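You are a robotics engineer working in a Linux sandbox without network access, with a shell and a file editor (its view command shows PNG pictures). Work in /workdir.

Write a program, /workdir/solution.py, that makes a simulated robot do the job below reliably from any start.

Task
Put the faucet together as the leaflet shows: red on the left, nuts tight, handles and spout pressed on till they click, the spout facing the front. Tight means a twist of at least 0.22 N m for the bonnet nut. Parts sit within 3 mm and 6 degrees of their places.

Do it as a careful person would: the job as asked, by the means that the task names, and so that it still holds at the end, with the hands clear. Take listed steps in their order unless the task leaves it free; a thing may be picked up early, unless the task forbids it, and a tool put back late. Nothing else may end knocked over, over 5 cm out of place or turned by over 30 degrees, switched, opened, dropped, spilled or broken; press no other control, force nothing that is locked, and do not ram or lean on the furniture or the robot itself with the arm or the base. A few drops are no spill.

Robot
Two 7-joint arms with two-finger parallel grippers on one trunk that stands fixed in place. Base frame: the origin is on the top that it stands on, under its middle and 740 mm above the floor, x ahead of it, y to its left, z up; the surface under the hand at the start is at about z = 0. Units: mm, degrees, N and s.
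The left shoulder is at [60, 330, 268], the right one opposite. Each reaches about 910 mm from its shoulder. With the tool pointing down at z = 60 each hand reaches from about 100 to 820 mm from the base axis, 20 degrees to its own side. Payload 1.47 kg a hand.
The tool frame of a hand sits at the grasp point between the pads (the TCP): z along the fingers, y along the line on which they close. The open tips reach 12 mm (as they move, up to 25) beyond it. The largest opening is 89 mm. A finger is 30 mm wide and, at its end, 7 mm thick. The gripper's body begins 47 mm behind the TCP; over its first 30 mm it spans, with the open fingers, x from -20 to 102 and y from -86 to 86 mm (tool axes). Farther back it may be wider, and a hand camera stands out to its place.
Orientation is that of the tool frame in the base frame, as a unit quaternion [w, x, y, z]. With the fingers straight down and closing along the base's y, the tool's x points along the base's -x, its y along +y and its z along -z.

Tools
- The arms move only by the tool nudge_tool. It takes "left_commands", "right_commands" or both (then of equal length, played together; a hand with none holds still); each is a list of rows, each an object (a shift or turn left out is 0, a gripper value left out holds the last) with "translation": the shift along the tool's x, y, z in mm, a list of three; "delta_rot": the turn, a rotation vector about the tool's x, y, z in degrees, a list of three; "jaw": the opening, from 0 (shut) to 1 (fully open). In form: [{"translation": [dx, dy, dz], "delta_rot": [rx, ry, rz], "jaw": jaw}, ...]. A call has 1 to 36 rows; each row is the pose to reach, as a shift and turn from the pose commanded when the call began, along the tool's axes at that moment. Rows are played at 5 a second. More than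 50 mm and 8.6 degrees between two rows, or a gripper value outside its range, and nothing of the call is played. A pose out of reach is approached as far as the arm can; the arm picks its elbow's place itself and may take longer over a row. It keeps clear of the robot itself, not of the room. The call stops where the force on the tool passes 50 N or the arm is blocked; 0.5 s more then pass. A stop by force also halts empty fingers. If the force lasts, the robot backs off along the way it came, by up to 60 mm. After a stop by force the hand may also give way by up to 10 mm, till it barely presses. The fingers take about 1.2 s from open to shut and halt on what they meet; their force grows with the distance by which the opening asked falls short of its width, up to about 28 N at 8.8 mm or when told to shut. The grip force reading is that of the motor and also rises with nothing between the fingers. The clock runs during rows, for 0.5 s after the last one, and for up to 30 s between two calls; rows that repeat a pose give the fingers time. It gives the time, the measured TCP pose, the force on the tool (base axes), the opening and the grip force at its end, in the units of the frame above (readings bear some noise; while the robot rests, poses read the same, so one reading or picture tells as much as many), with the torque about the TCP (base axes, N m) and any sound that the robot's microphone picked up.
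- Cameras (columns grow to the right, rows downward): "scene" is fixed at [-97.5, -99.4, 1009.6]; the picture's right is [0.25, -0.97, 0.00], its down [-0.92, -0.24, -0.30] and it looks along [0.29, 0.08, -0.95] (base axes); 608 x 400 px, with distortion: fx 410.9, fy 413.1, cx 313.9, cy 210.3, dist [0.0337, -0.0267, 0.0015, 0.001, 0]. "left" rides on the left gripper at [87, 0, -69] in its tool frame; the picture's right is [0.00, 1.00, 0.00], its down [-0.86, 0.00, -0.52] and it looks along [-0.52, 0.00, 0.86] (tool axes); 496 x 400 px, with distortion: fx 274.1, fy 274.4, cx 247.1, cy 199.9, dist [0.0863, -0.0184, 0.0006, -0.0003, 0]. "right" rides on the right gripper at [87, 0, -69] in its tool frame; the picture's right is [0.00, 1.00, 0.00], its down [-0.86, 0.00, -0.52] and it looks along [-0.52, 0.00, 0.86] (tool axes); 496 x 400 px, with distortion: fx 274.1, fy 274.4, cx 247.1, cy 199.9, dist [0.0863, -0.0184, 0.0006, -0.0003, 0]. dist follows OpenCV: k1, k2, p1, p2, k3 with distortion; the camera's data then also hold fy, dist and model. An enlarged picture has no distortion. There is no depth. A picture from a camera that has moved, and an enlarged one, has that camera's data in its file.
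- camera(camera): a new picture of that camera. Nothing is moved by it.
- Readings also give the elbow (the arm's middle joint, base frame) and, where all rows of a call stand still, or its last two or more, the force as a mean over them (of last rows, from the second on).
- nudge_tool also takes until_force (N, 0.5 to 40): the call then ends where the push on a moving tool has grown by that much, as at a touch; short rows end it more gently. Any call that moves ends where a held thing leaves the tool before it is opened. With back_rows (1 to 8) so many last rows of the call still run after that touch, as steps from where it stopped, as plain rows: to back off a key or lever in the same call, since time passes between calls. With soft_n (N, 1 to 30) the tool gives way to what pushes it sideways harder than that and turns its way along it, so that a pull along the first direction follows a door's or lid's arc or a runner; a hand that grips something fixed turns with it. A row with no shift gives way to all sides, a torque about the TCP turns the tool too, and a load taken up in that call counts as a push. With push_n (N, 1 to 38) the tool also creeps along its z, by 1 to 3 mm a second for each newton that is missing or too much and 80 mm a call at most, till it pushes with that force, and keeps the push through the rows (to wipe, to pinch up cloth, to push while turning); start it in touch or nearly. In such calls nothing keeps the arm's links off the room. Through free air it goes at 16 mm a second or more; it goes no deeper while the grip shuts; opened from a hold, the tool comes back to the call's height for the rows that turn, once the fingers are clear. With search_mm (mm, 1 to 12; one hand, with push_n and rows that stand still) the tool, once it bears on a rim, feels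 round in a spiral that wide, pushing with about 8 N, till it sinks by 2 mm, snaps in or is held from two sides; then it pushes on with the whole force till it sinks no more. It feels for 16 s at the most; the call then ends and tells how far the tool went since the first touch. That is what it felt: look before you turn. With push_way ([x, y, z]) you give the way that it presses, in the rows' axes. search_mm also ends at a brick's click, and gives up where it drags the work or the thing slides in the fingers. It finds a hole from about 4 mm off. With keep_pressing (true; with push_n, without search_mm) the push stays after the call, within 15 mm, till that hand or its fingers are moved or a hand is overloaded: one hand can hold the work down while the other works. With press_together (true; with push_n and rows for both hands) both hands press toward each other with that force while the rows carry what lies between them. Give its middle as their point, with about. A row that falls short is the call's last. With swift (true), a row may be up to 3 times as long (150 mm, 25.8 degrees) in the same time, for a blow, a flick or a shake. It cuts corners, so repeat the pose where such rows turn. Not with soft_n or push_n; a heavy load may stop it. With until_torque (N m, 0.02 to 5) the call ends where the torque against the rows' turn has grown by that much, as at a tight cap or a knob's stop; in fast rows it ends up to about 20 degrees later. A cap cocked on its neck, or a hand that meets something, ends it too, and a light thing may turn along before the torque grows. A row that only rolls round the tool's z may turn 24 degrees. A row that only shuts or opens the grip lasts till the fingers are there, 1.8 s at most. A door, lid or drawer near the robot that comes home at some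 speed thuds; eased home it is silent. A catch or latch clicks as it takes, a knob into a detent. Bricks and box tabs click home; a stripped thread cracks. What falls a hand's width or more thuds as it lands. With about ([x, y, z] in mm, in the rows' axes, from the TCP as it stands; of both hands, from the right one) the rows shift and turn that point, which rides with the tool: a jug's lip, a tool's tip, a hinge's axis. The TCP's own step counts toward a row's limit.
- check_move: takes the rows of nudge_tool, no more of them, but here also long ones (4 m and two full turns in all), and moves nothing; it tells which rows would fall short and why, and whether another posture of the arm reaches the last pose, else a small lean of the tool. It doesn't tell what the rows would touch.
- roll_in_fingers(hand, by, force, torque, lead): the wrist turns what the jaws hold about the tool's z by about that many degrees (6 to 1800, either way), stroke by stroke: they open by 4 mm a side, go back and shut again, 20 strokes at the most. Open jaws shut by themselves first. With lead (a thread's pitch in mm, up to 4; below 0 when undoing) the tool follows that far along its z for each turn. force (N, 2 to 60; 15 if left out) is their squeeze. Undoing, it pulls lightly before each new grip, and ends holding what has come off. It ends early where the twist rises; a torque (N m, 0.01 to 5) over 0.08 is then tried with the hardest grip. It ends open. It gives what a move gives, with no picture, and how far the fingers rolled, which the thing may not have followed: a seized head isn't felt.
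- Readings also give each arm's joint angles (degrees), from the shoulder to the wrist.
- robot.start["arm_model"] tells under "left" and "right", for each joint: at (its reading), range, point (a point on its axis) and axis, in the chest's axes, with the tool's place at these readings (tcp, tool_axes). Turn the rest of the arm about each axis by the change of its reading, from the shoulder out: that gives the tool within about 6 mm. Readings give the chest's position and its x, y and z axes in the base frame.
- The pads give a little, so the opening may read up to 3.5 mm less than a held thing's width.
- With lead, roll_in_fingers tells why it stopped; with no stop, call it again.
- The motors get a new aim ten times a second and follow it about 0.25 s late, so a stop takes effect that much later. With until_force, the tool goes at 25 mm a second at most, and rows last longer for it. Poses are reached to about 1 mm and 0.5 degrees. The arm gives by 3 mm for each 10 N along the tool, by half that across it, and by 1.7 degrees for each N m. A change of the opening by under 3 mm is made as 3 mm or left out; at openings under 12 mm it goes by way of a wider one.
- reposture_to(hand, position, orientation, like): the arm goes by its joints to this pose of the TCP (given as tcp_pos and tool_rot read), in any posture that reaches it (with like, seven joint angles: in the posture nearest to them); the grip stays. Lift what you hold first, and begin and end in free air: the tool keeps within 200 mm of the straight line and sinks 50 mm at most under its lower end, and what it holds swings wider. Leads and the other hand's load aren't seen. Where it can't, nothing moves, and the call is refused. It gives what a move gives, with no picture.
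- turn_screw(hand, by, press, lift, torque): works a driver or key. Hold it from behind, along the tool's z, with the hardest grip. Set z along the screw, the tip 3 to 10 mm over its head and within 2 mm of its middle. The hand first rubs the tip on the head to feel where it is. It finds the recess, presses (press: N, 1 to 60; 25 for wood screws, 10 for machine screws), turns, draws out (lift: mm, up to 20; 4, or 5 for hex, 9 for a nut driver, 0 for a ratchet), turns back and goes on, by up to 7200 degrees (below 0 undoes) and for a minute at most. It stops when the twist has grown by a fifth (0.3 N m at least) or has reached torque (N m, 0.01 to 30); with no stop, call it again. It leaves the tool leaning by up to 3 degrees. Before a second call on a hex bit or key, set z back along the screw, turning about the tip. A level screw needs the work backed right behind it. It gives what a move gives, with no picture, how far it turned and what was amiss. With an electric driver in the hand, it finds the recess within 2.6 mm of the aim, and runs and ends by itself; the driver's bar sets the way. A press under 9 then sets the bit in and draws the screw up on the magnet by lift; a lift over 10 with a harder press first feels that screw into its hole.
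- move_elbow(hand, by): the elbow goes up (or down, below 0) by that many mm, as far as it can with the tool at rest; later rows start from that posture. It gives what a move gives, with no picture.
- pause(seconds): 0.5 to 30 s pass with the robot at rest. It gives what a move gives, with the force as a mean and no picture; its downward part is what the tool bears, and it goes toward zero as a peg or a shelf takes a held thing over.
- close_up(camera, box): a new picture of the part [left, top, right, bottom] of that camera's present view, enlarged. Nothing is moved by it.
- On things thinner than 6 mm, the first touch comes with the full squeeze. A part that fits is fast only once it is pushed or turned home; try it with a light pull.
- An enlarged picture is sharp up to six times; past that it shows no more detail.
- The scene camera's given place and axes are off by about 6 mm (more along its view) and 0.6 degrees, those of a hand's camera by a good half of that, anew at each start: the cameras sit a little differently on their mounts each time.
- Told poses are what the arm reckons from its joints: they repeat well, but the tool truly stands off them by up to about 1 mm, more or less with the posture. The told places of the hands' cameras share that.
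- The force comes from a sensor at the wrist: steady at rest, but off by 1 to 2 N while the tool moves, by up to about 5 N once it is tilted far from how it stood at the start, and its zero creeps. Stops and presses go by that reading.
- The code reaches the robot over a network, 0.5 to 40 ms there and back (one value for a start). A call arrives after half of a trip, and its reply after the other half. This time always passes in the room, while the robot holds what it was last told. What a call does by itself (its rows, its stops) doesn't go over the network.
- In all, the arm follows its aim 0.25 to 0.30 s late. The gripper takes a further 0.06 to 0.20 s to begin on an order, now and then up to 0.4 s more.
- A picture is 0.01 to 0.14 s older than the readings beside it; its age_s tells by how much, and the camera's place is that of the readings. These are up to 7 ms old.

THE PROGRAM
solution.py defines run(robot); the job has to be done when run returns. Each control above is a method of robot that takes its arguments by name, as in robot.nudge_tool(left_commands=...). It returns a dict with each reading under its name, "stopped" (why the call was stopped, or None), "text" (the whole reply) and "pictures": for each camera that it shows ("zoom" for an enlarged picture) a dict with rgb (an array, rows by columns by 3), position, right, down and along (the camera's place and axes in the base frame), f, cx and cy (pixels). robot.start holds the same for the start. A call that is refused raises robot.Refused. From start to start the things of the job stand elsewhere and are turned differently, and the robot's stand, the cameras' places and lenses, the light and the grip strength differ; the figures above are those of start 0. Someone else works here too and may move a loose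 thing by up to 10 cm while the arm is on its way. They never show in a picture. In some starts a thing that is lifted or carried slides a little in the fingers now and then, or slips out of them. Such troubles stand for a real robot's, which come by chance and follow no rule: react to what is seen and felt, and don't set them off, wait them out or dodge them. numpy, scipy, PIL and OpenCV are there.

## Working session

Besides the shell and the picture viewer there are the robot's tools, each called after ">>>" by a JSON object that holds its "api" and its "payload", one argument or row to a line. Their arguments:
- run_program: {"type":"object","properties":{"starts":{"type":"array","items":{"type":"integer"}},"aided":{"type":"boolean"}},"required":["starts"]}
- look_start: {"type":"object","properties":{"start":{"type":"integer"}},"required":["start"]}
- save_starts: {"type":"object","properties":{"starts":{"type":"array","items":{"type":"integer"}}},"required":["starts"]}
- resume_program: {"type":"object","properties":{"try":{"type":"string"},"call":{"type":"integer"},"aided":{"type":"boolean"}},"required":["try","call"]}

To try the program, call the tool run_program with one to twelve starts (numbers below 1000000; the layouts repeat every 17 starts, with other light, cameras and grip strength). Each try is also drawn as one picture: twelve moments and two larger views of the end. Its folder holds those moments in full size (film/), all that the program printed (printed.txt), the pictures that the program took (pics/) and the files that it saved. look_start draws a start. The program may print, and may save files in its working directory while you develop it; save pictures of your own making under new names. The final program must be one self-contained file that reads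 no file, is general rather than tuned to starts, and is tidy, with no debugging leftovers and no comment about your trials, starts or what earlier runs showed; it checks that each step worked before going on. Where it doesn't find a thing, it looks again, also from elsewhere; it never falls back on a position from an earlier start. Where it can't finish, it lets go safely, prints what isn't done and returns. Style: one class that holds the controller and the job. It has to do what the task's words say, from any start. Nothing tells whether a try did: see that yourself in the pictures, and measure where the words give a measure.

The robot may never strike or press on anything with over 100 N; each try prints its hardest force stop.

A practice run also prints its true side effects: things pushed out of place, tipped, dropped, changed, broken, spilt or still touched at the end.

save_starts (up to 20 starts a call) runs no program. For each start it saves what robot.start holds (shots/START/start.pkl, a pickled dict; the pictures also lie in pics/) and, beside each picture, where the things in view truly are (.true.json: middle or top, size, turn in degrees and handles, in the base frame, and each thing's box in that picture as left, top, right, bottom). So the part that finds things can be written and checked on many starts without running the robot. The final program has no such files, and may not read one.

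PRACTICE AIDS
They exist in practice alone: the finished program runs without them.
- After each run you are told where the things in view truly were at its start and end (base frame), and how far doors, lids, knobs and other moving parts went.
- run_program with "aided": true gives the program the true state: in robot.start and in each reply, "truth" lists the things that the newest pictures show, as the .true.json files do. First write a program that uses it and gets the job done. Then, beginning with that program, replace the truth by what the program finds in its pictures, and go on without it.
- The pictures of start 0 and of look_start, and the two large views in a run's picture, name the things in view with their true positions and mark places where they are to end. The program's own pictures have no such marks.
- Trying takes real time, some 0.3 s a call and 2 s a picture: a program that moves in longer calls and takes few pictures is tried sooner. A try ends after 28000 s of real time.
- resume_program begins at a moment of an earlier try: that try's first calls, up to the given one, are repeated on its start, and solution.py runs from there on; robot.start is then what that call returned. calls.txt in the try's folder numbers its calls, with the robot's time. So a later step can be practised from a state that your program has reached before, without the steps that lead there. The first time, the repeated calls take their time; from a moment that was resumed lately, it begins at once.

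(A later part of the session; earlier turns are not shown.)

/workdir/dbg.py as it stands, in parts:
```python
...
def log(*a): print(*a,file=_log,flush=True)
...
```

>>> {"api": "run_program", "payload": {
  "starts": [1,2,3,4,5,6,7,8],
  "aided": true
}}

```text
start 1: the program ran to its end; ended at 755 s after 395 calls; force stops 0; side effects: none; picture: runs/017_start1/film.png
truly, at the start (base frame, mm): hot cartridge middle [161.0, 191.0, 28.0], turned -126.0 degrees; trim bell middle [508.0, -142.0, 18.0], turned 11.0 degrees; cold cartridge middle [278.0, 162.0, 28.0], turned -174.0 degrees; trim bell middle [238.0, -99.0, 18.0], turned -57.0 degrees; spout collar middle [391.0, -484.0, 12.0], turned -23.0 degrees; lift rod middle [398.0, 244.0, 66.0], turned -79.0 degrees; bonnet nut middle [223.0, -342.0, 7.0], turned -115.0 degrees; hot handle middle [362.0, -407.0, 16.0], turned -89.0 degrees; bonnet nut middle [220.0, -435.0, 7.0], turned 49.0 degrees; cold handle middle [508.0, -365.0, 16.0], turned -85.0 degrees; faucet spout middle [440.0, 142.0, 84.0], turned -79.0 degrees; leaflet middle [671.0, -138.0, 133.0], turned -90.0 degrees; drilled block middle [438.0, 182.0, 14.0], turned -79.0 degrees
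truly, at the end (base frame, mm): hot cartridge middle [370.0, -99.0, 73.0], turned -167.0 degrees; trim bell middle [508.0, -142.0, 18.0], turned 11.0 degrees; cold cartridge middle [370.0, -201.0, 73.0], turned 156.0 degrees; trim bell middle [370.0, -98.0, 62.0], turned -45.0 degrees; spout collar middle [391.0, -484.0, 12.0], turned -23.0 degrees; lift rod middle [398.0, 244.0, 66.0], turned -79.0 degrees; bonnet nut middle [370.0, -99.0, 68.0], turned -21.0 degrees; hot handle middle [362.0, -407.0, 16.0], turned -89.0 degrees; bonnet nut middle [370.0, -201.0, 68.0], turned 137.0 degrees; cold handle middle [508.0, -365.0, 16.0], turned -85.0 degrees; faucet spout middle [440.0, 142.0, 84.0], turned -79.0 degrees; leaflet middle [671.0, -138.0, 133.0], turned -90.0 degrees; drilled block middle [438.0, 182.0, 14.0], turned -79.0 degrees
cold trim bell: neither hand can take it where it stands
cold trim bell: neither hand can take it where it stands
cold trim bell: neither hand can take it where it stands
cold trim bell: neither hand can take it where it stands
cold trim bell: neither hand can take it where it stands
cold trim bell: neither hand can take it where it stands
cold trim bell: neither hand can take it where it stands
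CRASH   try: r=f(self,*a,**k)
           ~^^^^^^^^^^^^^
  File "solution.py", line 1356, in install
    plan = self.plan_to_seat(part)
  File "solution.py", line 1100, in plan_to_seat
    raise RuntimeError("neither hand can take it where it stands")
RuntimeError: neither hand can take it where it stands

start 2: the program ran to its end; ended at 365 s after 158 calls; force stops 0; side effects: none; picture: runs/017_start2/film.png
truly, at the start (base frame, mm): hot cartridge middle [190.0, 76.0, 28.0], turned -168.0 degrees; trim bell middle [295.0, -607.0, 18.0], turned 12.0 degrees; cold cartridge middle [289.0, -29.0, 28.0], turned -43.0 degrees; trim bell middle [280.0, -178.0, 18.0], turned 10.0 degrees; spout collar middle [176.0, -264.0, 12.0], turned -78.0 degrees; lift rod middle [373.0, 189.0, 66.0], turned -86.0 degrees; bonnet nut middle [199.0, -388.0, 7.0], turned 56.0 degrees; hot handle middle [404.0, -534.0, 16.0], turned -63.0 degrees; bonnet nut middle [264.0, -453.0, 7.0], turned -106.0 degrees; cold handle middle [498.0, -336.0, 16.0], turned -58.0 degrees; faucet spout middle [403.0, 83.0, 84.0], turned -86.0 degrees; drilled block middle [406.0, 123.0, 14.0], turned -86.0 degrees; leaflet middle [660.0, -306.0, 133.0], turned -92.0 degrees
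truly, at the end (base frame, mm): hot cartridge middle [370.0, -149.0, 73.0], turned -47.0 degrees; trim bell middle [295.0, -607.0, 18.0], turned 12.0 degrees; cold cartridge middle [370.0, -251.0, 73.0], turned -133.0 degrees; trim bell middle [280.0, -178.0, 18.0], turned 10.0 degrees; spout collar middle [176.0, -264.0, 12.0], turned -78.0 degrees; lift rod middle [373.0, 189.0, 66.0], turned -86.0 degrees; bonnet nut middle [199.0, -388.0, 7.0], turned 56.0 degrees; hot handle middle [404.0, -534.0, 16.0], turned -63.0 degrees; bonnet nut middle [264.0, -453.0, 7.0], turned -106.0 degrees; cold handle middle [498.0, -336.0, 16.0], turned -58.0 degrees; faucet spout middle [403.0, 83.0, 84.0], turned -86.0 degrees; leaflet middle [660.0, -306.0, 133.0], turned -92.0 degrees; drilled block middle [406.0, 123.0, 14.0], turned -86.0 degrees
hot bonnet nut: a move ended early: out of reach
hot bonnet nut: neither hand can take it where it stands
hot bonnet nut: neither hand can take it where it stands
hot bonnet nut: neither hand can take it where it stands
hot bonnet nut: neither hand can take it where it stands
hot bonnet nut: neither hand can take it where it stands
hot bonnet nut: neither hand can take it where it stands
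CRASH   try: r=f(self,*a,**k)
           ~^^^^^^^^^^^^^
  File "solution.py", line 1356, in install
    plan = self.plan_to_seat(part)
  File "solution.py", line 1100, in plan_to_seat
    raise RuntimeError("neither hand can take it where it stands")
RuntimeError: neither hand can take it where it stands

start 3: the program ran to its end; ended at 775 s after 346 calls; force stops 0; side effects: none; picture: runs/017_start3/film.png
truly, at the start (base frame, mm): hot cartridge middle [314.0, 172.0, 28.0], turned -32.0 degrees; trim bell middle [481.0, -49.0, 18.0], turned 177.0 degrees; cold cartridge middle [462.0, 152.0, 28.0], turned 138.0 degrees; trim bell middle [249.0, -337.0, 18.0], turned -105.0 degrees; spout collar middle [280.0, 20.0, 12.0], turned 173.0 degrees; bonnet nut middle [262.0, -77.0, 7.0], turned -103.0 degrees; hot handle middle [395.0, -263.0, 16.0], turned -79.0 degrees; bonnet nut middle [173.0, -210.0, 7.0], turned -139.0 degrees; cold handle middle [424.0, -140.0, 16.0], turned -101.0 degrees; faucet spout middle [278.0, 285.0, 84.0], turned -88.0 degrees; leaflet middle [642.0, -74.0, 133.0], turned -88.0 degrees; drilled block middle [282.0, 325.0, 14.0], turned -88.0 degrees
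truly, at the end (base frame, mm): hot cartridge middle [370.0, 101.0, 73.0], turned 90.0 degrees; trim bell middle [371.0, 100.0, 62.0], turned 135.0 degrees; cold cartridge middle [370.0, -1.0, 73.0], turned 137.0 degrees; trim bell middle [302.0, -260.0, 18.0], turned 35.0 degrees; spout collar middle [280.0, 20.0, 12.0], turned 173.0 degrees; lift rod middle [253.0, 392.0, 66.0], turned -88.0 degrees; bonnet nut middle [370.0, -1.0, 68.0], turned -89.0 degrees; hot handle middle [395.0, -263.0, 16.0], turned -79.0 degrees; cold handle middle [424.0, -140.0, 16.0], turned -101.0 degrees; faucet spout middle [278.0, 285.0, 84.0], turned -88.0 degrees; leaflet middle [642.0, -74.0, 133.0], turned -88.0 degrees
hot bonnet nut: a move ended early: stopped in row 9 (left hand): the held thing left the tool; the commanded pose is now the measured one
hot trim bell: it is no longer where it was
cold trim bell: a move ended early: stopped in row 8 (left hand): the held thing left the tool; the commanded pose is now the measured one
cold trim bell: it is not in the fingers
cold trim bell: it is no longer where it was
cold trim bell: it is no longer where it was
cold trim bell: it is no longer where it was
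cold trim bell: it is no longer where it was
cold trim bell: it is no longer where it was
CRASH 462, in g
    try: r=f(self,*a,**k)
           ~^^^^^^^^^^^^^
  File "solution.py", line 1135, in take
    self.look_again(part)
    ~~~~~~~~~~~~~~~^^^^^^
  File "solution.py", line 1129, in look_again
    raise RuntimeError("it is no longer where it was")
RuntimeError: it is no longer where it was

start 4: the program ran to its end; ended at 634 s after 423 calls; force stops 0; side effects: none; picture: runs/017_start4/film.png
truly, at the start (base frame, mm): hot cartridge middle [417.0, 52.0, 28.0], turned -73.0 degrees; trim bell middle [180.0, 9.0, 18.0], turned -58.0 degrees; cold cartridge middle [256.0, -39.0, 28.0], turned 172.0 degrees; trim bell middle [448.0, -14.0, 18.0], turned 110.0 degrees; spout collar middle [118.0, -133.0, 12.0], turned 102.0 degrees; lift rod middle [380.0, 382.0, 66.0], turned -122.0 degrees; bonnet nut middle [265.0, -195.0, 7.0], turned -68.0 degrees; hot handle middle [435.0, -302.0, 16.0], turned 90.0 degrees; bonnet nut middle [317.0, -275.0, 7.0], turned -77.0 degrees; cold handle middle [343.0, -199.0, 16.0], turned -59.0 degrees; faucet spout middle [342.0, 279.0, 84.0], turned -122.0 degrees; leaflet middle [611.0, 75.0, 133.0], turned -87.0 degrees; drilled block middle [368.0, 310.0, 14.0], turned -122.0 degrees
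truly, at the end (base frame, mm): hot cartridge middle [320.0, 51.0, 73.0], turned -58.0 degrees; trim bell middle [180.0, 9.0, 18.0], turned -58.0 degrees; cold cartridge middle [273.0, -320.0, 12.0], turned -122.0 degrees; trim bell middle [448.0, -14.0, 18.0], turned 110.0 degrees; spout collar middle [118.0, -133.0, 12.0], turned 102.0 degrees; lift rod middle [380.0, 382.0, 66.0], turned -122.0 degrees; bonnet nut middle [265.0, -195.0, 7.0], turned -68.0 degrees; hot handle middle [435.0, -302.0, 16.0], turned 90.0 degrees; bonnet nut middle [317.0, -275.0, 7.0], turned -77.0 degrees; cold handle middle [343.0, -199.0, 16.0], turned -59.0 degrees; faucet spout middle [342.0, 279.0, 84.0], turned -122.0 degrees; leaflet middle [611.0, 75.0, 133.0], turned -87.0 degrees
cold cartridge: it doesn't go onto its seat
cold cartridge: a move ended early: stopped in row 8 (right hand): the held thing left the tool; the commanded pose is now the measured one
cold cartridge: a move ended early: out of reach
CRASH raight(self.aim[self.hand], goal, step), **options)
    ~~~~~~~~~~^^^^^^^^^^^^^^^^^^^^^^^^^^^^^^^^^^^^^^^^^^^^^^^^^^^^^^^^^^^
  File "solution.py", line 485, in glide
    raise RuntimeError("a move ended early: " + (reply["stopped"] or "out of reach"))
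RuntimeError: a move ended early: out of reach

start 5: the program ran to its end; ended at 1011 s after 623 calls; force stops 0; side effects: none; picture: runs/017_start5/film.png
truly, at the start (base frame, mm): hot cartridge middle [224.0, 58.0, 28.0], turned 104.0 degrees; trim bell middle [425.0, -8.0, 18.0], turned -170.0 degrees; cold cartridge middle [419.0, 278.0, 28.0], turned 7.0 degrees; trim bell middle [26.0, -190.0, 18.0], turned 107.0 degrees; spout collar middle [509.0, -361.0, 12.0], turned -164.0 degrees; lift rod middle [194.0, 376.0, 66.0], turned -66.0 degrees; bonnet nut middle [342.0, -234.0, 7.0], turned -89.0 degrees; hot handle middle [384.0, -332.0, 16.0], turned -150.0 degrees; bonnet nut middle [122.0, -188.0, 7.0], turned 133.0 degrees; cold handle middle [478.0, -203.0, 16.0], turned -90.0 degrees; faucet spout middle [258.0, 287.0, 84.0], turned -66.0 degrees; leaflet middle [592.0, 89.0, 133.0], turned -86.0 degrees; drilled block middle [247.0, 326.0, 14.0], turned -66.0 degrees
truly, at the end (base frame, mm): hot cartridge middle [320.0, 51.0, 73.0], turned 104.0 degrees; trim bell middle [321.0, 51.0, 62.0], turned -165.0 degrees; cold cartridge middle [320.0, -51.0, 73.0], turned -39.0 degrees; lift rod middle [194.0, 376.0, 66.0], turned -66.0 degrees; hot handle middle [384.0, -332.0, 16.0], turned -150.0 degrees; cold handle middle [478.0, -203.0, 16.0], turned -90.0 degrees; faucet spout middle [258.0, 287.0, 84.0], turned -66.0 degrees
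hot handle: it is no longer where it was
hot handle: it is no longer where it was
hot handle: it is no longer where it was
hot handle: it is no longer where it was
hot handle: it is no longer where it was
hot handle: it is no longer where it was
hot handle: it is no longer where it was
CRASH 462, in g
    try: r=f(self,*a,**k)
           ~^^^^^^^^^^^^^
  File "solution.py", line 1135, in take
    self.look_again(part)
    ~~~~~~~~~~~~~~~^^^^^^
  File "solution.py", line 1129, in look_again
    raise RuntimeError("it is no longer where it was")
RuntimeError: it is no longer where it was

start 6: the program ran to its end; ended at 1330 s after 910 calls; force stops 0; side effects: none; picture: runs/017_start6/film.png
truly, at the start (base frame, mm): hot cartridge middle [199.0, 456.0, 28.0], turned 149.0 degrees; trim bell middle [430.0, -328.0, 18.0], turned 150.0 degrees; cold cartridge middle [358.0, 212.0, 28.0], turned -103.0 degrees; trim bell middle [128.0, -218.0, 18.0], turned -81.0 degrees; spout collar middle [316.0, -339.0, 12.0], turned -112.0 degrees; lift rod middle [196.0, 343.0, 66.0], turned -74.0 degrees; bonnet nut middle [175.0, -34.0, 7.0], turned 96.0 degrees; hot handle middle [333.0, -253.0, 16.0], turned -91.0 degrees; bonnet nut middle [218.0, -105.0, 7.0], turned -91.0 degrees; cold handle middle [456.0, -124.0, 16.0], turned -109.0 degrees; faucet spout middle [247.0, 246.0, 84.0], turned -74.0 degrees; drilled block middle [241.0, 286.0, 14.0], turned -74.0 degrees; leaflet middle [659.0, 23.0, 133.0], turned -91.0 degrees
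truly, at the end (base frame, mm): hot cartridge middle [370.0, 101.0, 73.0], turned 74.0 degrees; trim bell middle [369.0, 101.0, 62.0], turned -166.0 degrees; cold cartridge middle [370.0, -1.0, 73.0], turned -133.0 degrees; trim bell middle [240.0, -117.0, 18.0], turned -62.0 degrees; spout collar middle [316.0, -339.0, 12.0], turned -112.0 degrees; lift rod middle [196.0, 343.0, 66.0], turned -74.0 degrees; hot handle middle [333.0, -253.0, 16.0], turned -91.0 degrees; faucet spout middle [247.0, 246.0, 84.0], turned -74.0 degrees
hot bonnet nut: the hand met something on its way down
cold trim bell: it doesn't go onto its seat
cold trim bell: it doesn't go onto its seat
cold trim bell: a move ended early: stopped in row 6 (left hand): the held thing left the tool; the commanded pose is now the measured one
cold trim bell: a move ended early: out of reach
cold trim bell: a move ended early: out of reach
cold trim bell: a move ended early: out of reach
cold trim bell: a move ended early: out of reach
CRASH ^^^^^
  File "solution.py", line 537, in travel
    self.glide(poses, opening=opening)
    ~~~~~~~~~~^^^^^^^^^^^^^^^^^^^^^^^^
  File "solution.py", line 485, in glide
    raise RuntimeError("a move ended early: " + (reply["stopped"] or "out of reach"))
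RuntimeError: a move ended early: out of reach

start 7: the program ran to its end; ended at 27 s after 15 calls; force stops 0; side effects: none; picture: runs/017_start7/film.png
truly, at the start (base frame, mm): hot cartridge middle [465.0, -241.0, 28.0], turned -5.0 degrees; trim bell middle [361.0, -614.0, 18.0], turned 125.0 degrees; cold cartridge middle [209.0, -79.0, 28.0], turned -103.0 degrees; trim bell middle [286.0, -708.0, 18.0], turned -22.0 degrees; spout collar middle [230.0, -305.0, 12.0], turned 83.0 degrees; lift rod middle [358.0, 137.0, 66.0], turned -105.0 degrees; bonnet nut middle [191.0, -405.0, 7.0], turned -78.0 degrees; hot handle middle [490.0, -541.0, 16.0], turned 14.0 degrees; bonnet nut middle [251.0, -460.0, 7.0], turned -103.0 degrees; cold handle middle [478.0, -352.0, 16.0], turned -80.0 degrees; faucet spout middle [396.0, -120.0, 13.0], turned -175.0 degrees; drilled block middle [367.0, 64.0, 14.0], turned -105.0 degrees
truly, at the end (base frame, mm): hot cartridge middle [465.0, -241.0, 28.0], turned -5.0 degrees; trim bell middle [361.0, -614.0, 18.0], turned 125.0 degrees; cold cartridge middle [209.0, -79.0, 28.0], turned -103.0 degrees; trim bell middle [286.0, -708.0, 18.0], turned -22.0 degrees; spout collar middle [230.0, -305.0, 12.0], turned 83.0 degrees; lift rod middle [358.0, 137.0, 66.0], turned -105.0 degrees; bonnet nut middle [191.0, -405.0, 7.0], turned -78.0 degrees; hot handle middle [490.0, -541.0, 16.0], turned 14.0 degrees; bonnet nut middle [251.0, -460.0, 7.0], turned -103.0 degrees; cold handle middle [478.0, -352.0, 16.0], turned -80.0 degrees; faucet spout middle [396.0, -120.0, 13.0], turned -175.0 degrees
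CRASH line 821, in calibrate
    hand, rough, shots, pairs = self.hand, self.find_body(), [], []
                                           ~~~~~~~~~~~~~~^^
  File "solution.py", line 817, in find_body
    raise RuntimeError("the faucet body is not in sight")
RuntimeError: the faucet body is not in sight

start 8: the program ran to its end; ended at 960 s after 504 calls; force stops 0; side effects: none; picture: runs/017_start8/film.png
truly, at the start (base frame, mm): hot cartridge middle [366.0, 144.0, 28.0], turned 145.0 degrees; trim bell middle [295.0, 14.0, 18.0], turned 59.0 degrees; cold cartridge middle [196.0, -19.0, 28.0], turned -109.0 degrees; trim bell middle [445.0, -487.0, 18.0], turned 32.0 degrees; spout collar middle [273.0, -94.0, 12.0], turned -175.0 degrees; lift rod middle [205.0, 239.0, 66.0], turned -86.0 degrees; bonnet nut middle [195.0, -112.0, 7.0], turned -97.0 degrees; hot handle middle [399.0, -392.0, 16.0], turned -70.0 degrees; bonnet nut middle [374.0, -234.0, 7.0], turned -80.0 degrees; cold handle middle [539.0, -252.0, 16.0], turned -98.0 degrees; faucet spout middle [235.0, 133.0, 84.0], turned -86.0 degrees; leaflet middle [568.0, 58.0, 133.0], turned -88.0 degrees; drilled block middle [237.0, 173.0, 14.0], turned -86.0 degrees
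truly, at the end (base frame, mm): hot cartridge middle [370.0, 1.0, 73.0], turned 128.0 degrees; trim bell middle [371.0, 0.0, 62.0], turned -16.0 degrees; cold cartridge middle [370.0, -101.0, 73.0], turned -140.0 degrees; trim bell middle [369.0, -101.0, 62.0], turned 75.0 degrees; spout collar middle [364.0, -50.0, 56.0], turned -152.0 degrees; lift rod middle [205.0, 239.0, 66.0], turned -86.0 degrees; hot handle middle [399.0, -392.0, 16.0], turned -70.0 degrees; cold handle middle [539.0, -252.0, 16.0], turned -98.0 degrees; faucet spout middle [235.0, 133.0, 84.0], turned -86.0 degrees
hot handle: it is no longer where it was
hot handle: it is no longer where it was
hot handle: it is no longer where it was
hot handle: it is no longer where it was
hot handle: it is no longer where it was
hot handle: it is no longer where it was
hot handle: it is no longer where it was
CRASH 462, in g
    try: r=f(self,*a,**k)
           ~^^^^^^^^^^^^^
  File "solution.py", line 1135, in take
    self.look_again(part)
    ~~~~~~~~~~~~~~~^^^^^^
  File "solution.py", line 1129, in look_again
    raise RuntimeError("it is no longer where it was")
RuntimeError: it is no longer where it was
```

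```bash
cd /workdir; df -h . | tail -1; du -sh runs; cat > lg.sh <<'E'
# lg.sh run  from-pattern to-pattern : condensed log
sed -n "/$2/,/$3/p" runs/$1/log.txt | grep -v '^   shot s[0-9]*_identify' | sed 's/stopped in row \([0-9]*\) ([a-z]* hand): the force on the tool changed.*/STOP\1/' | cut -c1-${4:-200}
E
for s in 3 4 6; do echo == $s; grep -E 'look_in_hand|look_at_grip|!(take|leave|recover)|choose [hcsl]' runs/017_start$s/log.txt | sed 's/ look_//' | cut -c1-215; done
```

```text
/dev/vda        252G  2.4G   79G   3% /
929M	runs
== 3
 choose hot cartridge right take [314.7,171.9,53.6][0.0,-0.0,120.0] 6.9 o32.8 leave [370.4,101.3,98.1][0.0,0.0,-120.2] 0.1 o32.8 drop 0 (6.8s)
at_grip hot cartridge [0.5,0.1,-53.8][0.0,0.0,-120.0] (0.9s)
in_hand hot cartridge [-1.1,0.3,-53.3][-0.1,-0.1,-120.0] 0.53[0.3,0.2,-53.8][0.0,-0.0,-120.0] 0.67[-1.1,0.3,-53.3][-0.1,-0.1,-120.0] 0.67[-1.2,0.3,-53.0][0.1,0.0,-120.0] (2.5s)
 choose cold cartridge right take [462.1,152.0,53.6][0.0,0.0,-135.0] 5.2 o32.8 leave [370.1,-0.5,98.1][0.0,-0.0,-135.2] 0.1 o32.8 drop 0 (12.7s)
at_grip cold cartridge [-0.0,0.1,-53.7][0.0,0.0,135.0] (0.9s)
in_hand cold cartridge [-0.9,0.1,-52.5][0.1,-0.3,135.0] 0.63[-0.0,0.1,-53.7][0.1,-0.0,135.0] 0.73[-0.9,0.1,-52.5][0.1,-0.3,135.0] 0.73[-0.8,0.1,-52.8][0.2,-0.4,135.0] (1.3s)
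 choose hot bonnet nut left take [173.5,-208.8,27.3][-0.0,-0.0,105.0] 3.4 o56 leave [370.4,101.3,93.3][-0.0,-0.0,119.8] 0.2 o56 drop 0 (18.7s)
at_grip hot bonnet nut [1.4,-0.2,-27.8][0.0,0.0,-105.0] (0.9s)
 !leave: a move ended early: stopped in row 9 (left hand): the held thing left the tool; the commanded pose is now the measured one
 choose hot bonnet nut left take [267.0,-127.0,27.3][0.0,-0.0,120.0] 2.4 o56 leave [370.1,101.2,93.3][0.0,-0.0,119.9] 0.2 o56 drop 0 (10.4s)
at_grip hot bonnet nut [0.1,0.0,-26.9][0.0,0.0,-120.0] (0.4s)
in_hand hot bonnet nut [0.5,-0.0,-26.9][0.0,0.0,-120.0] 0.81[0.5,-0.0,-26.9][0.0,0.0,-120.0] 0.81[-0.3,-0.2,-25.9][0.3,0.0,-120.0] 0.81[0.1,-0.1,-26.3][0.6,0.2,-120.0] (0.8s)
 choose cold bonnet nut left take [262.5,-76.1,27.3][0.0,-0.0,120.0] 2.4 o56 leave [370.0,-0.6,93.3][0.0,0.0,134.9] 0.0 o56 drop 0 (6.5s)
at_grip cold bonnet nut [-0.1,-0.2,-27.6][0.0,0.0,-120.0] (0.6s)
in_hand cold bonnet nut [-0.5,-0.1,-27.6][0.0,0.0,-120.0] 0.83[-0.5,-0.1,-27.6][0.0,0.0,-120.0] 0.86[-1.2,-0.1,-26.9][0.2,0.2,-120.0] 0.86[-1.5,-0.1,-26.6][-0.0,0.1,-120.0] (1.3s)
 choose hot trim bell left take [480.7,-48.9,39.6][-0.0,-0.0,105.0] 1.4 o63.6 leave [370.1,101.2,83.6][0.0,-0.0,119.9] 0.2 o63.6 drop 0 (9.9s)
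 !take: it is no longer where it was
 choose hot trim bell left take [455.5,35.4,39.6][0.0,0.0,165.0] 1.6 o63.6 leave [370.1,101.2,83.6][0.0,-0.0,119.9] 0.2 o63.6 drop 0 (8.3s)
at_grip hot trim bell [1.0,-0.2,-39.9][0.0,0.0,-165.0] (0.6s)
in_hand hot trim bell [1.3,-0.0,-39.9][-0.0,0.0,-165.0] 0.84[1.3,-0.0,-39.9][-0.0,0.0,-165.0] 0.85[0.4,-0.2,-39.0][0.1,0.1,-165.0] 0.85[0.4,-0.2,-39.0][0.1,0.1,-165.0] (0.9s)
 choose cold trim bell left take [248.9,-335.5,39.6][-0.0,-0.0,105.0] 7.1 o63.6 leave [370.0,-0.6,83.6][0.0,-0.0,119.9] 0.0 o63.6 drop 0 (9.4s)
at_grip cold trim bell [0.2,-0.2,-39.9][0.0,0.0,-105.0] (0.7s)
 !leave: a move ended early: stopped in row 8 (left hand): the held thing left the tool; the commanded pose is now the measured one
 choose cold trim bell left take [298.1,-253.5,39.6][-0.0,-0.0,105.0] 2.9 o63.6 leave [370.1,-0.5,83.6][-0.0,-0.0,119.8] 0.0 o63.6 drop 0 (12.6s)
 !take: it is not in the fingers
 choose cold trim bell left take [299.2,-261.2,39.6][-0.0,-0.0,105.0] 2.2 o63.6 leave [370.0,-0.6,83.6][0.0,-0.0,119.9] 0.0 o63.6 drop 0 (9.5s)
 !take: it is no longer where it was
 choose cold trim bell left take [298.8,-260.8,39.6][-0.0,-0.0,105.0] 2.2 o63.6 leave [370.0,-0.6,83.6][0.0,-0.0,119.9] 0.0 o63.6 drop 0 (8.4s)
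 !take: it is no longer where it was
 choose cold trim bell left take [299.0,-260.6,39.6][-0.0,-0.0,105.0] 2.1 o63.6 leave [370.0,-0.6,83.6][0.0,-0.0,119.9] 0.0 o63.6 drop 0 (11.1s)
 !take: it is no longer where it was
 choose cold trim bell left take [299.6,-261.6,39.6][-0.0,-0.0,105.0] 2.2 o63.6 leave [370.0,-0.6,83.6][0.0,-0.0,119.9] 0.0 o63.6 drop 0 (11.4s)
 !take: it is no longer where it was
 choose cold trim bell left take [299.3,-260.8,39.6][-0.0,-0.0,105.0] 2.2 o63.6 leave [370.0,-0.6,83.6][0.0,-0.0,119.9] 0.0 o63.6 drop 0 (10.8s)
 !take: it is no longer where it was
== 4
 choose hot cartridge right take [416.6,52.3,53.6][0.0,0.0,-135.0] 4.6 o32.8 leave [320.2,50.6,98.1][0.0,-0.0,-119.9] 0.1 o32.8 drop 0 (13.3s)
at_grip hot cartridge [0.7,0.2,-53.6][0.0,0.0,135.0] (0.8s)
in_hand hot cartridge [0.1,0.4,-53.6][0.1,0.0,135.0] 0.50[0.1,0.4,-53.6][0.1,0.0,135.0] 0.50[-0.1,0.4,-53.3][0.1,0.3,135.0] 0.51[6.9,0.4,-62.8][-2.1,2.0,135.0] (2.0s)
 choose cold cartridge right take [254.5,-38.1,56.5][0.0,-14.0,180.0] 4.7 o32.8 leave [319.0,-52.4,101.0][0.0,-14.0,-134.9] 0.9 o32.8 drop 0 (17.7s)
at_grip cold cartridge [-14.6,-0.1,-54.2][-0.0,-14.0,180.0] (0.9s)
in_hand cold cartridge [-14.6,-0.2,-54.2][-0.1,-14.1,-180.0] 0.69[-14.6,-0.2,-54.2][-0.1,-14.1,-180.0] 0.73[-15.3,-0.2,-53.2][-0.1,-14.1,-180.0] 0.73[-15.2,-0.2,-53.4][-0.1,-14.3,-180.0] (2.1s)
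 !leave: it doesn't go onto its seat
in_hand cold cartridge [-9.9,0.5,-52.0][-0.5,-10.1,-179.9] 0.15[-14.4,-0.0,-54.2][-0.0,-14.0,-180.0] 0.43[-9.8,0.5,-55.5][-0.3,-9.7,-179.9] 0.70[-9.9,0.5,-52.0][-0.5,-10.1,-179.9] (1.1s)
 choose cold cartridge right take [258.3,-379.5,56.5][0.0,-14.0,165.0] 6.3 o32.8 leave [319.0,-52.4,101.0][0.0,-14.0,-134.9] 0.9 o32.8 drop 0 (10.4s)
at_grip cold cartridge [-14.8,0.0,-54.5][-3.7,-13.5,-164.6] (0.6s)
 !leave: a move ended early: stopped in row 8 (right hand): the held thing left the tool; the commanded pose is now the measured one
 choose cold cartridge left take [257.2,-312.5,34.7][20.6,2.0,-175.8] 6.8 o32.1 leave [224.2,-353.1,34.3][14.9,2.7,152.6] 2.6 o32.1 drop 0 (17.4s)
 !take: a move ended early: out of reach
 !recover: a move ended early: out of reach
== 6
 choose hot cartridge left take [199.0,455.0,56.5][0.0,-14.0,-135.0] 7.9 o32.8 leave [368.3,101.8,101.0][0.0,-14.0,149.9] 0.9 o32.8 drop 0 (15.0s)
at_grip hot cartridge [-14.4,-0.2,-54.8][10.0,-9.8,134.1] (0.9s)
in_hand hot cartridge [-15.2,-0.2,-53.3][10.4,-9.7,134.1] 0.69[-14.4,-0.1,-54.8][10.1,-9.8,134.1] 0.78[-15.2,-0.2,-53.3][10.4,-9.7,134.1] 0.77[-15.2,-0.2,-53.2][10.2,-9.6,134.1] (1.8s)
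 choose cold cartridge left take [358.4,212.3,53.6][0.0,0.0,165.0] 5.4 o32.8 leave [369.6,-0.6,98.1][0.0,-0.0,134.8] 0.1 o32.8 drop 0 (7.9s)
at_grip cold cartridge [0.3,0.2,-53.7][0.0,0.0,-165.0] (0.5s)
in_hand cold cartridge [0.3,-0.0,-53.7][-0.0,-0.1,-165.0] 0.54[0.3,-0.0,-53.7][-0.0,-0.1,-165.0] 0.59[-0.4,-0.1,-52.6][-0.1,0.1,-165.0] 0.48[6.5,-0.0,-63.3][0.7,2.6,-165.0] (1.0s)
 choose hot bonnet nut left take [218.0,-103.1,27.3][-0.0,-0.0,105.0] 2.4 o56 leave [370.0,101.2,93.3][-0.0,-0.0,119.8] 0.2 o56 drop 0 (9.6s)
 !take: the hand met something on its way down
 choose hot bonnet nut left take [215.9,-103.6,30.2][0.0,-14.0,180.0] 4.5 o56 leave [368.7,102.6,96.2][0.0,-14.0,134.8] 0.9 o56 drop 0 (22.0s)
at_grip hot bonnet nut [-8.8,0.2,-29.0][-0.0,-14.0,180.0] (0.8s)
in_hand hot bonnet nut [-9.9,0.1,-27.7][0.1,-13.8,180.0] 0.67[-8.8,0.2,-29.0][-0.0,-14.0,-180.0] 0.73[-9.9,0.1,-27.7][0.1,-13.8,180.0] 0.73[-10.1,0.1,-27.5][0.1,-13.9,180.0] (0.7s)
 choose cold bonnet nut left take [175.9,-32.6,27.3][-0.0,-0.0,105.0] 2.6 o56 leave [369.6,-0.6,93.3][0.0,-0.0,134.8] 0.0 o56 drop 0 (7.8s)
at_grip cold bonnet nut [-0.1,-0.1,-27.3][0.0,0.0,-105.0] (0.5s)
in_hand cold bonnet nut [0.5,0.1,-27.3][0.0,-0.0,-105.0] 0.79[0.5,0.1,-27.3][0.0,-0.0,-105.0] 0.82[-0.9,0.3,-25.7][-0.1,-0.1,-105.0] 0.82[-1.1,0.3,-25.6][-0.2,-0.1,-105.0] (0.8s)
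 choose hot trim bell right take [429.2,-326.9,39.6][0.0,0.0,-165.0] 2.5 o63.6 leave [370.0,101.2,83.6][0.0,0.0,-120.2] 0.0 o63.6 drop 0 (12.8s)
at_grip hot trim bell [0.1,0.2,-39.0][0.0,0.0,165.0] (0.8s)
in_hand hot trim bell [-0.7,0.4,-37.7][0.2,-0.1,165.0] 0.83[0.8,0.3,-39.0][0.1,0.0,165.0] 0.88[-0.7,0.4,-37.7][0.2,-0.1,165.0] 0.88[-0.7,0.4,-37.8][0.2,-0.1,165.0] (1.1s)
 choose cold trim bell left take [131.2,-213.8,43.9][0.0,-26.0,-150.0] 5.4 o63.6 leave [371.9,-3.1,87.9][0.0,-26.0,134.9] 3.1 o63.6 drop 0 (13.9s)
at_grip cold trim bell [-14.7,0.2,-42.4][13.7,-22.3,147.3] (0.5s)
in_hand cold trim bell [-14.9,0.1,-42.4][13.7,-22.3,147.3] 0.80[-14.9,0.1,-42.4][13.7,-22.3,147.3] 0.83[-13.8,0.1,-43.4][13.6,-21.9,147.3] 0.75[-18.3,0.2,-44.5][25.0,-35.8,141.7] (0.8s)
 !leave: it doesn't go onto its seat
in_hand cold trim bell [-7.8,0.3,-45.2][6.8,-11.9,149.3] 0.31[-15.0,0.1,-42.4][13.7,-22.3,147.3] 0.65[-7.8,0.3,-45.2][6.8,-11.9,149.3] 0.59[-22.2,0.1,-44.5][21.3,-32.2,143.8] (1.0s)
 choose cold trim bell left take [260.0,-140.0,39.6][-0.0,-0.0,105.0] 1.3 o63.6 leave [369.6,-0.6,83.6][-0.0,-0.0,119.8] 0.0 o63.6 drop 0 (11.8s)
at_grip cold trim bell [0.2,-0.0,-39.3][0.0,0.0,-105.0] (0.5s)
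in_hand cold trim bell [0.4,0.1,-39.3][-0.0,-0.0,-105.0] 0.85[0.4,0.1,-39.3][-0.0,-0.0,-105.0] 0.89[-0.8,-0.0,-38.5][-0.3,-0.4,-105.0] 0.89[-0.8,-0.0,-38.5][-0.3,-0.4,-105.0] (0.9s)
 !leave: it doesn't go onto its seat
in_hand cold trim bell [-0.3,-0.1,-33.0][16.0,4.1,-104.4] 0.36[0.3,0.1,-39.3][0.0,-0.0,-105.0] 0.43[-0.5,-0.0,-38.4][-1.4,-0.6,-105.0] 0.79[-0.3,-0.1,-33.0][16.0,4.1,-104.4] (0.8s)
 choose cold trim bell left take [240.0,-120.0,39.6][-0.0,-0.0,105.0] 1.3 o63.6 leave [369.6,-0.6,83.6][-0.0,-0.0,119.8] 0.0 o63.6 drop 0 (8.2s)
at_grip cold trim bell [0.1,0.2,-39.3][0.0,0.0,-105.0] (0.5s)
 !leave: a move ended early: stopped in row 6 (left hand): the held thing left the tool; the commanded pose is now the measured one
```

```bash
cd /workdir; bash lg.sh 017_start4 'choose cold cartridge right take .254' 'go onto its seat' 170 | grep -E 'sink|#1[0-9][0-9] .*nudge1[0-9]' | head -60 | cut -c1-150; echo; bash lg.sh 017_start4 'choose cold cartridge right take .258' 'Traceback' 190 | grep -v locate
```

```text
   #105 195.2 r nudge12  [319.8,-52.8,146.1][-0.1,-13.9,-135.1] F[-0.4,-0.1,-0.4] o10.9 g27.8 j[4,1,1]  
   #110 200.4 r nudge15 {'until_force': 7} [320.2,-51.5,122.8][-0.1,-13.9,-135.2] F[-0.2,0.0,-0.2] o10.9 g27.5 j[4,1,2] STOP5
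 sink short 22.1 off [0.5  0.55] (1.1s)
   #115 205.7 r nudge14 {'until_force': 7} [320.6,-50.9,122.0][-0.0,-14.4,-134.7] F[-0.9,-0.2,-0.1] o10.9 g27.5 j[4,0,1] STOP4
 sink short 21.3 off [0.9  1.15] (1.1s)
   #116 209.2 r nudge18 {'until_force': 30} [321.2,-50.1,107.1][-0.1,-14.3,-134.7] F[-1.2,-0.6,0.9] o10.9 g27.7 j[4,0,2] STOP15
 sink short 9.4 off [1.5  1.95] (2.9s)
 sink short 7.6 off [1.7  2.15] (1.4s)
   #122 216.7 r nudge11 {'until_force': 30} [321.3,-49.9,107.8][-0.2,-14.3,-134.9] F[-4.3,0.1,0.4] o10.9 g28.2 j[4,0,1] STOP8
 sink short 10.1 off [1.6  2.15] (1.7s)
 sink short 10.1 off [2.4  3.05] (1.0s)
   #128 223.8 r nudge12 {'until_force': 30} [322.4,-49.0,110.5][0.1,-14.0,-135.0] F[-4.1,0.2,0.4] o10.9 g27.6 j[5,0,2] STOP8
 sink short 12.8 off [2.7  3.05] (1.7s)
 sink short 9.5 off [2.2  2.95] (1.0s)
   #134 231.1 r nudge12 {'until_force': 30} [321.5,-49.3,109.7][0.5,-13.2,-135.1] F[2.7,0.6,-0.4] o10.9 g27.1 j[5,0,2] STOP8
 sink short 12.0 off [1.8  2.75] (1.8s)
 sink short 7.6 off [1.5  2.65] (1.3s)
   #140 238.7 r nudge11 {'until_force': 30} [321.5,-49.5,107.9][0.0,-13.8,-135.2] F[-0.5,-1.0,0.5] o10.9 g28.1 j[5,0,2] STOP8
 sink short 10.2 off [1.8  2.55] (1.9s)
 sink short 5.8 off [1.2  2.15] (1.6s)
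   #146 246.7 r nudge10 {'until_force': 30} [321.1,-49.9,106.2][0.2,-13.5,-134.8] F[-1.1,-0.9,0.2] o10.9 g27.7 j[6,0,2] STOP9
 sink short 8.5 off [1.4  2.15] (2.0s)
 sink short 5.5 off [1.5  2.05] (1.8s)
   #152 254.7 r nudge10 {'until_force': 30} [321.1,-50.2,105.9][-0.1,-13.3,-134.8] F[0.7,2.3,-1.1] o10.9 g27.8 j[6,0,2] STOP9
 sink short 8.2 off [1.4  1.85] (2.0s)
 sink short 4.7 off [1.6  1.65] (1.6s)
 sink short 7.7 off [1.3  2.05] (1.8s)
 sink short 6.9 off [2.1  2.15] (1.3s)
   #164 269.9 r nudge10 {'until_force': 30} [321.6,-49.8,106.4][-0.1,-14.2,-134.6] F[-1.6,-0.9,0.6] o10.9 g28.3 j[7,0,2] STOP8
 sink short 8.7 off [1.9  2.25] (1.9s)
 sink short 6.9 off [2.   2.75] (1.1s)
   #170 277.0 r nudge10 {'until_force': 30} [321.6,-49.3,107.1][-0.0,-14.3,-135.2] F[-2.2,-3.1,2.3] o10.9 g27.8 j[7,0,2] STOP7
 sink short 9.4 off [1.9  2.75] (1.7s)
 sink short 6.9 off [1.7  2.65] (1.3s)
   #176 284.3 r nudge10 {'until_force': 30} [321.3,-49.5,107.4][0.0,-13.9,-135.3] F[-1.0,-4.8,1.0] o10.9 g28.0 j[7,0,2] STOP7
 sink short 9.7 off [1.6  2.55] (1.7s)
 sink short 7.2 off [1.5  2.85] (1.2s)
   #182 291.9 r nudge11 {'until_force': 30} [321.3,-49.3,107.4][0.3,-13.8,-135.0] F[-1.5,-3.0,0.2] o10.9 g28.4 j[8,0,2] STOP9
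 sink short 9.7 off [1.6  2.75] (1.8s)
 sink short 5.5 off [1.1  2.35] (1.3s)
   #188 299.7 r nudge10 {'until_force': 30} [320.9,-49.9,105.7][0.2,-13.4,-135.2] F[-0.5,-0.9,0.5] o10.9 g28.2 j[8,0,2] STOP9
 sink short 8.0 off [1.2  2.15] (1.9s)
 sink short 5.0 off [1.5  1.75] (1.3s)
   #194 307.2 r nudge10 {'until_force': 30} [321.2,-50.2,105.4][-0.1,-13.2,-135.1] F[-0.6,-1.0,0.9] o10.9 g27.9 j[8,0,2] STOP8
 sink short 7.7 off [1.5  1.85] (1.7s)
 sink short 6.7 off [1.9  2.15] (1.2s)
 sink short 9.4 off [1.7  2.35] (1.8s)
 sink short 6.5 off [2.1  1.95] (1.5s)
 sink short 8.8 off [2.   1.95] (2.3s)
 sink short 7.2 off [1.9  2.55] (1.6s)
 sink short 9.9 off [1.8  2.65] (2.1s)
 sink short 8.6 off [2.4  3.25] (1.2s)
 sink short 11.4 off [2.3  3.25] (1.8s)
 sink short 9.4 off [2.3  3.25] (1.2s)
 sink short 12.2 off [2.3  3.25] (2.0s)
 sink short 8.8 off [1.9  2.85] (1.3s)
 sink short 11.5 off [2.   2.75] (2.0s)
 sink short 7.3 off [1.   2.65] (1.5s)
 sink short 9.9 off [1.3  2.55] (2.2s)
 sink short 5.5 off [1.2  2.15] (1.9s)

 choose cold cartridge right take [258.3,-379.5,56.5][0.0,-14.0,165.0] 6.3 o32.8 leave [319.0,-52.4,101.0][0.0,-14.0,-134.9] 0.9 o32.8 drop 0 (10.4s)
   #389 555.3 r nudge6  [258.6,-379.4,101.9][-0.3,-13.8,165.2] F[-0.2,-0.2,0.0] o89.0 g0.0 j[-12,-7,6]  
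   shot s052_glance
   shot s053_look_again_cold_cartridge
   #392 557.3 r nudge1  [258.5,-379.3,101.8][-0.3,-13.8,165.2] F[-0.3,0.0,-0.2] o32.6 g0.1 j[-12,-7,6]  
   #393 559.9 r nudge10 {'until_force': 6} [258.0,-379.5,56.5][-0.3,-13.9,165.2] F[-0.1,-0.2,0.0] o32.6 g0.0 j[-14,-7,5]  
   #394 561.2 r nudge1  [258.0,-379.6,56.4][-0.3,-13.9,165.2] F[-0.2,-0.3,-0.1] o10.9 g28.3 j[-14,-7,5]  
   shot s054_held_shots
 look_at_grip cold cartridge [-14.8,0.0,-54.5][-3.7,-13.5,-164.6] (0.6s)
 take ok (6.6s)
   #396 563.3 r nudge6  [257.7,-379.6,86.0][-0.3,-13.8,165.2] F[-0.2,-0.1,-0.5] o10.9 g28.0 j[-13,-7,6]  
   #397 565.3 r nudge16  [334.3,-268.2,146.1][0.0,-12.2,-168.3] F[0.0,-0.3,-0.2] o0.0 g23.3 j[-1,0,1] stopped in row 8 (right hand): the held thing left the tool; the commanded pose is now t
 !leave: a move ended early: stopped in row 8 (right hand): the held thing left the tool; the commanded pose is now the measured one
 !install: a move ended early: stopped in row 8 (right hand): the held thing left the tool; the commanded pose is now the measured one
   #398 566.5 r nudge1  [334.3,-268.2,145.9][-0.1,-12.2,-168.3] F[-0.3,-0.4,0.2] o17.9 g0.2 j[-1,0,1]  
   #399 568.4 r nudge7  [334.2,-268.5,205.7][-0.1,-12.2,-168.3] F[0.1,-0.3,0.0] o17.9 g0.0 j[0,0,1]  
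 recover ok (1.7s)
   #400 573.8 r nudge18  [260.0,-451.3,325.3][-0.2,-5.2,91.2] F[-0.1,-0.1,0.0] o89.0 g0.1 j[-7,-1,60]  
   shot s055_glance
   #403 579.4 r nudge14  [327.9,-397.0,325.1][0.2,-5.0,165.8] F[0.0,0.1,-0.2] o89.0 g0.2 j[-11,-6,7]  
   shot s057_glance
   #407 586.6 r nudge14  [293.6,-317.2,325.0][0.0,-4.9,-119.0] F[-0.3,0.1,0.0] o89.0 g0.0 j[-11,-12,-43]  
   shot s060_glance
   #412 597.3 r nudge21  [281.1,-354.3,258.8][-0.2,-5.0,107.8] F[-0.2,0.1,0.1] o89.0 g0.1 j[5,8,56]  
   shot s064_find_fallen_cold_cartridge
   #414 600.8 r nudge14  [306.3,-318.2,258.5][0.2,-4.9,-177.5] F[0.0,0.0,0.1] o89.0 g0.2 j[-2,-1,2]  
   shot s065_find_fallen_cold_cartridge
   #416 604.3 r nudge14  [277.3,-284.9,259.0][0.0,-4.9,-101.9] F[-0.1,0.2,0.1] o89.0 g0.0 j[-9,-11,-53]  
   shot s066_find_fallen_cold_cartridge
 fallen_pose cold cartridge [ 270. -320.   16.] 0.70 [301.7,-319.3,9.4][-51.0,78.2,129.1] (8.8s)
 seek ok (44.8s)
 choose none (0.2s)
   #418 622.8 r nudge19  [150.4,-668.4,339.9][0.1,0.0,134.8] F[-0.2,0.3,-0.3] o89.0 g0.1 j[-39,-21,-8]  
 choose cold cartridge left take [257.2,-312.5,34.7][20.6,2.0,-175.8] 6.8 o32.1 leave [224.2,-353.1,34.3][14.9,2.7,152.6] 2.6 o32.1 drop 0 (17.4s)
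   #421 631.1 l nudge36  [519.7,-56.7,214.9][16.0,-0.9,-167.1] F[0.6,0.0,-1.1] o89.0 g0.1 j[-110,-30,70]  
   #422 632.9 l nudge15  [422.2,-191.4,199.5][18.4,0.4,-171.0] F[0.3,-0.3,-0.4] o89.0 g0.1 j[-93,-65,97]  ['left hand out of reach,approached as far as the arm can: row 5 (row 5: joint 1 at 
 !take: a move ended early: out of reach
 !stand_up: a move ended early: out of reach
 !install: a move ended early: out of reach
   #423 634.0 l nudge6  [423.4,-190.5,220.0][18.4,0.4,-170.5] F[0.1,-0.6,-0.4] o89.0 g0.0 j[-93,-62,96]  ['left hand out of reach,approached as far as the arm can: row 3 (row 3: joint 1 at i
 !recover: a move ended early: out of reach
Traceback (most recent call last):
```

```bash
cd /workdir; grep -E 'sink|measure |choose [hcsl]' runs/017_start6/log.txt | awk '/sink/{printf "%s%s%s ", $3,$5,$6; next} {print ""; print substr($0,1,70)}' | cut -c1-600 | grep -v '^$'; bash lg.sh 017_start6 'choose hot bonnet nut left take .218' 'recover ok' 170
```

```text
 choose hot cartridge left take [199.0,455.0,56.5][0.0,-14.0,-135.0] 7
22.2[0.040.01] 17.3[0.64 2.3[0.84 
 measure hot cartridge [0.6,-0.3,1.3][0.0,0.0,-0.0] (5.5s)
 choose cold cartridge left take [358.4,212.3,53.6][0.0,0.0,165.0] 5.4
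19.9[-0.16-0.06] 0.9[0.54 
 measure cold cartridge [0.9,-0.4,0.7][0.0,0.0,-0.0] (4.9s)
 choose hot bonnet nut left take [218.0,-103.1,27.3][-0.0,-0.0,105.0] 
 choose hot bonnet nut left take [215.9,-103.6,30.2][0.0,-14.0,180.0] 
2.7[-0.09-0.49] 3.0[1.21 0.4[0.210.01] 
 measure hot bonnet nut [-0.0,-0.2,0.6][0.0,0.0,-0.0] (5.4s)
 choose cold bonnet nut left take [175.9,-32.6,27.3][-0.0,-0.0,105.0] 
7.6[-0.1-0.57] 8.2[0.8 1.5[0.1 
 measure cold bonnet nut [0.5,-0.3,0.8][0.0,0.0,-0.0] (5.6s)
 choose hot trim bell right take [429.2,-326.9,39.6][0.0,0.0,-165.0] 2
31.5[0.20.56] 32.1[1.61.06] 31.9[1.61.66] 31.9[1.22.96] 32.0[0.12.26] 32.0[-0.41.46] 8.1[-0.90.46] 8.3[0.40.56] 8.1[0.40.56] 8.1[-0.10.76] 8.1[-0.90.36] 8.0[-1.20.36] 8.1[-1.4-0.04] 1.5[-1.2-0.64] 
 measure hot trim bell [-0.9,0.4,1.2][0.0,0.0,-0.0] (5.9s)
 choose cold trim bell left take [131.2,-213.8,43.9][0.0,-26.0,-150.0]
29.1[0.29 22.2[1.49 22.4[2.39 22.3[2.090.09] 22.1[0.990.09] 21.9[0.590.29] 22.0[0.09 22.0[0.79 20.1[2.59 20.1[3.09 20.2[3.39 20.3[2.69 20.5[1.49 20.5[1.59 20.5[1.79 20.2[1.69 17.9[4.29 19.7[5.39 19.2[4.79 18.4[4.29 18.0[4.09 19.2[3.99 19.8[3.69 20.0[3.99 19.6[5.39 20.4[5.89 17.8[4.69 18.4[4.59 18.6[3.29 18.9[3.09 19.8[3.19 20.0[4.89 20.0[5.19 21.4[6.29 18.5[5.09 17.1[4.99 17.5[4.59 18.0[2.89 17.8[2.39 17.8[2.49 20.2[2.69 19.9[3.09 18.8[3.69 23.7[4.59 19.3[4.79 0.5[0.1 
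 choose cold trim bell left take [260.0,-140.0,39.6][-0.0,-0.0,105.0] 
29.1[0.76 23.1[2.16 24.3[4.46 22.7[2.36 22.4[2.36 22.4[1.66 22.2[1.36 22.1[2.06 20.6[2.06 21.1[3.26 20.8[2.96 21.0[1.96 20.8[1.36 21.0[0.96 21.0[1.06 19.7[2.96 20.0[2.36 20.9[3.96 20.5[2.76 20.7[2.26 20.7[1.16 20.7[0.36 20.2[1.36 19.2[3.16 18.9[3.46 19.9[3.66 19.7[3.76 19.2[3.46 20.1[2.56 19.9[2.46 19.8[2.46 19.7[3.56 21.6[4.16 22.5[5.26 22.3[6.06 18.1[3.36 19.5[2.66 19.3[2.36 18.2[3.06 18.4[2.86 20.7[3.76 21.5[5.56 20.9[5.26 22.3[5.46 21.2[4.36 6.6[0.36 
 choose cold trim bell left take [240.0,-120.0,39.6][-0.0,-0.0,105.0] 
 choose hot bonnet nut left take [218.0,-103.1,27.3][-0.0,-0.0,105.0] 2.4 o56 leave [370.0,101.2,93.3][-0.0,-0.0,119.8] 0.2 o56 drop 0 (9.6s)
   #139 253.6 l nudge16  [217.7,-102.8,72.2][0.2,-0.1,104.7] F[-0.2,0.4,-0.5] o89.0 g0.1 j[-95,-68,39]  
   shot s066_glance
   shot s067_look_again_hot_bonnet_nut
 locate hot bonnet nut 0.83 [217.8,-103.6,0.0][0.0,0.0,0.0] from [218.0,-103.1,0.0][0.0,0.0,0.0] (0.1s)
   #142 255.3 l nudge1  [217.5,-102.7,72.3][0.1,-0.1,105.2] F[0.2,0.2,-0.7] o56.0 g0.0 j[-95,-68,40]  
   #143 257.1 l nudge9 {'until_force': 6} [220.0,-102.6,47.8][0.1,-0.1,105.2] F[0.3,0.3,-0.6] o56.0 g0.0 j[-89,-84,44]  ['left hand out of reach,approached as far as the 
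   #144 258.3 l nudge3  [217.2,-103.2,72.0][0.1,0.1,105.3] F[0.1,0.2,-0.6] o56.0 g0.0 j[-86,-81,44]  
 !take: the hand met something on its way down
 !install: the hand met something on its way down
   #145 260.2 l nudge7  [217.0,-102.9,132.7][0.1,0.1,105.3] F[0.4,0.2,-0.3] o56.0 g0.0 j[-79,-73,43]  
 recover ok (0.9s)
```

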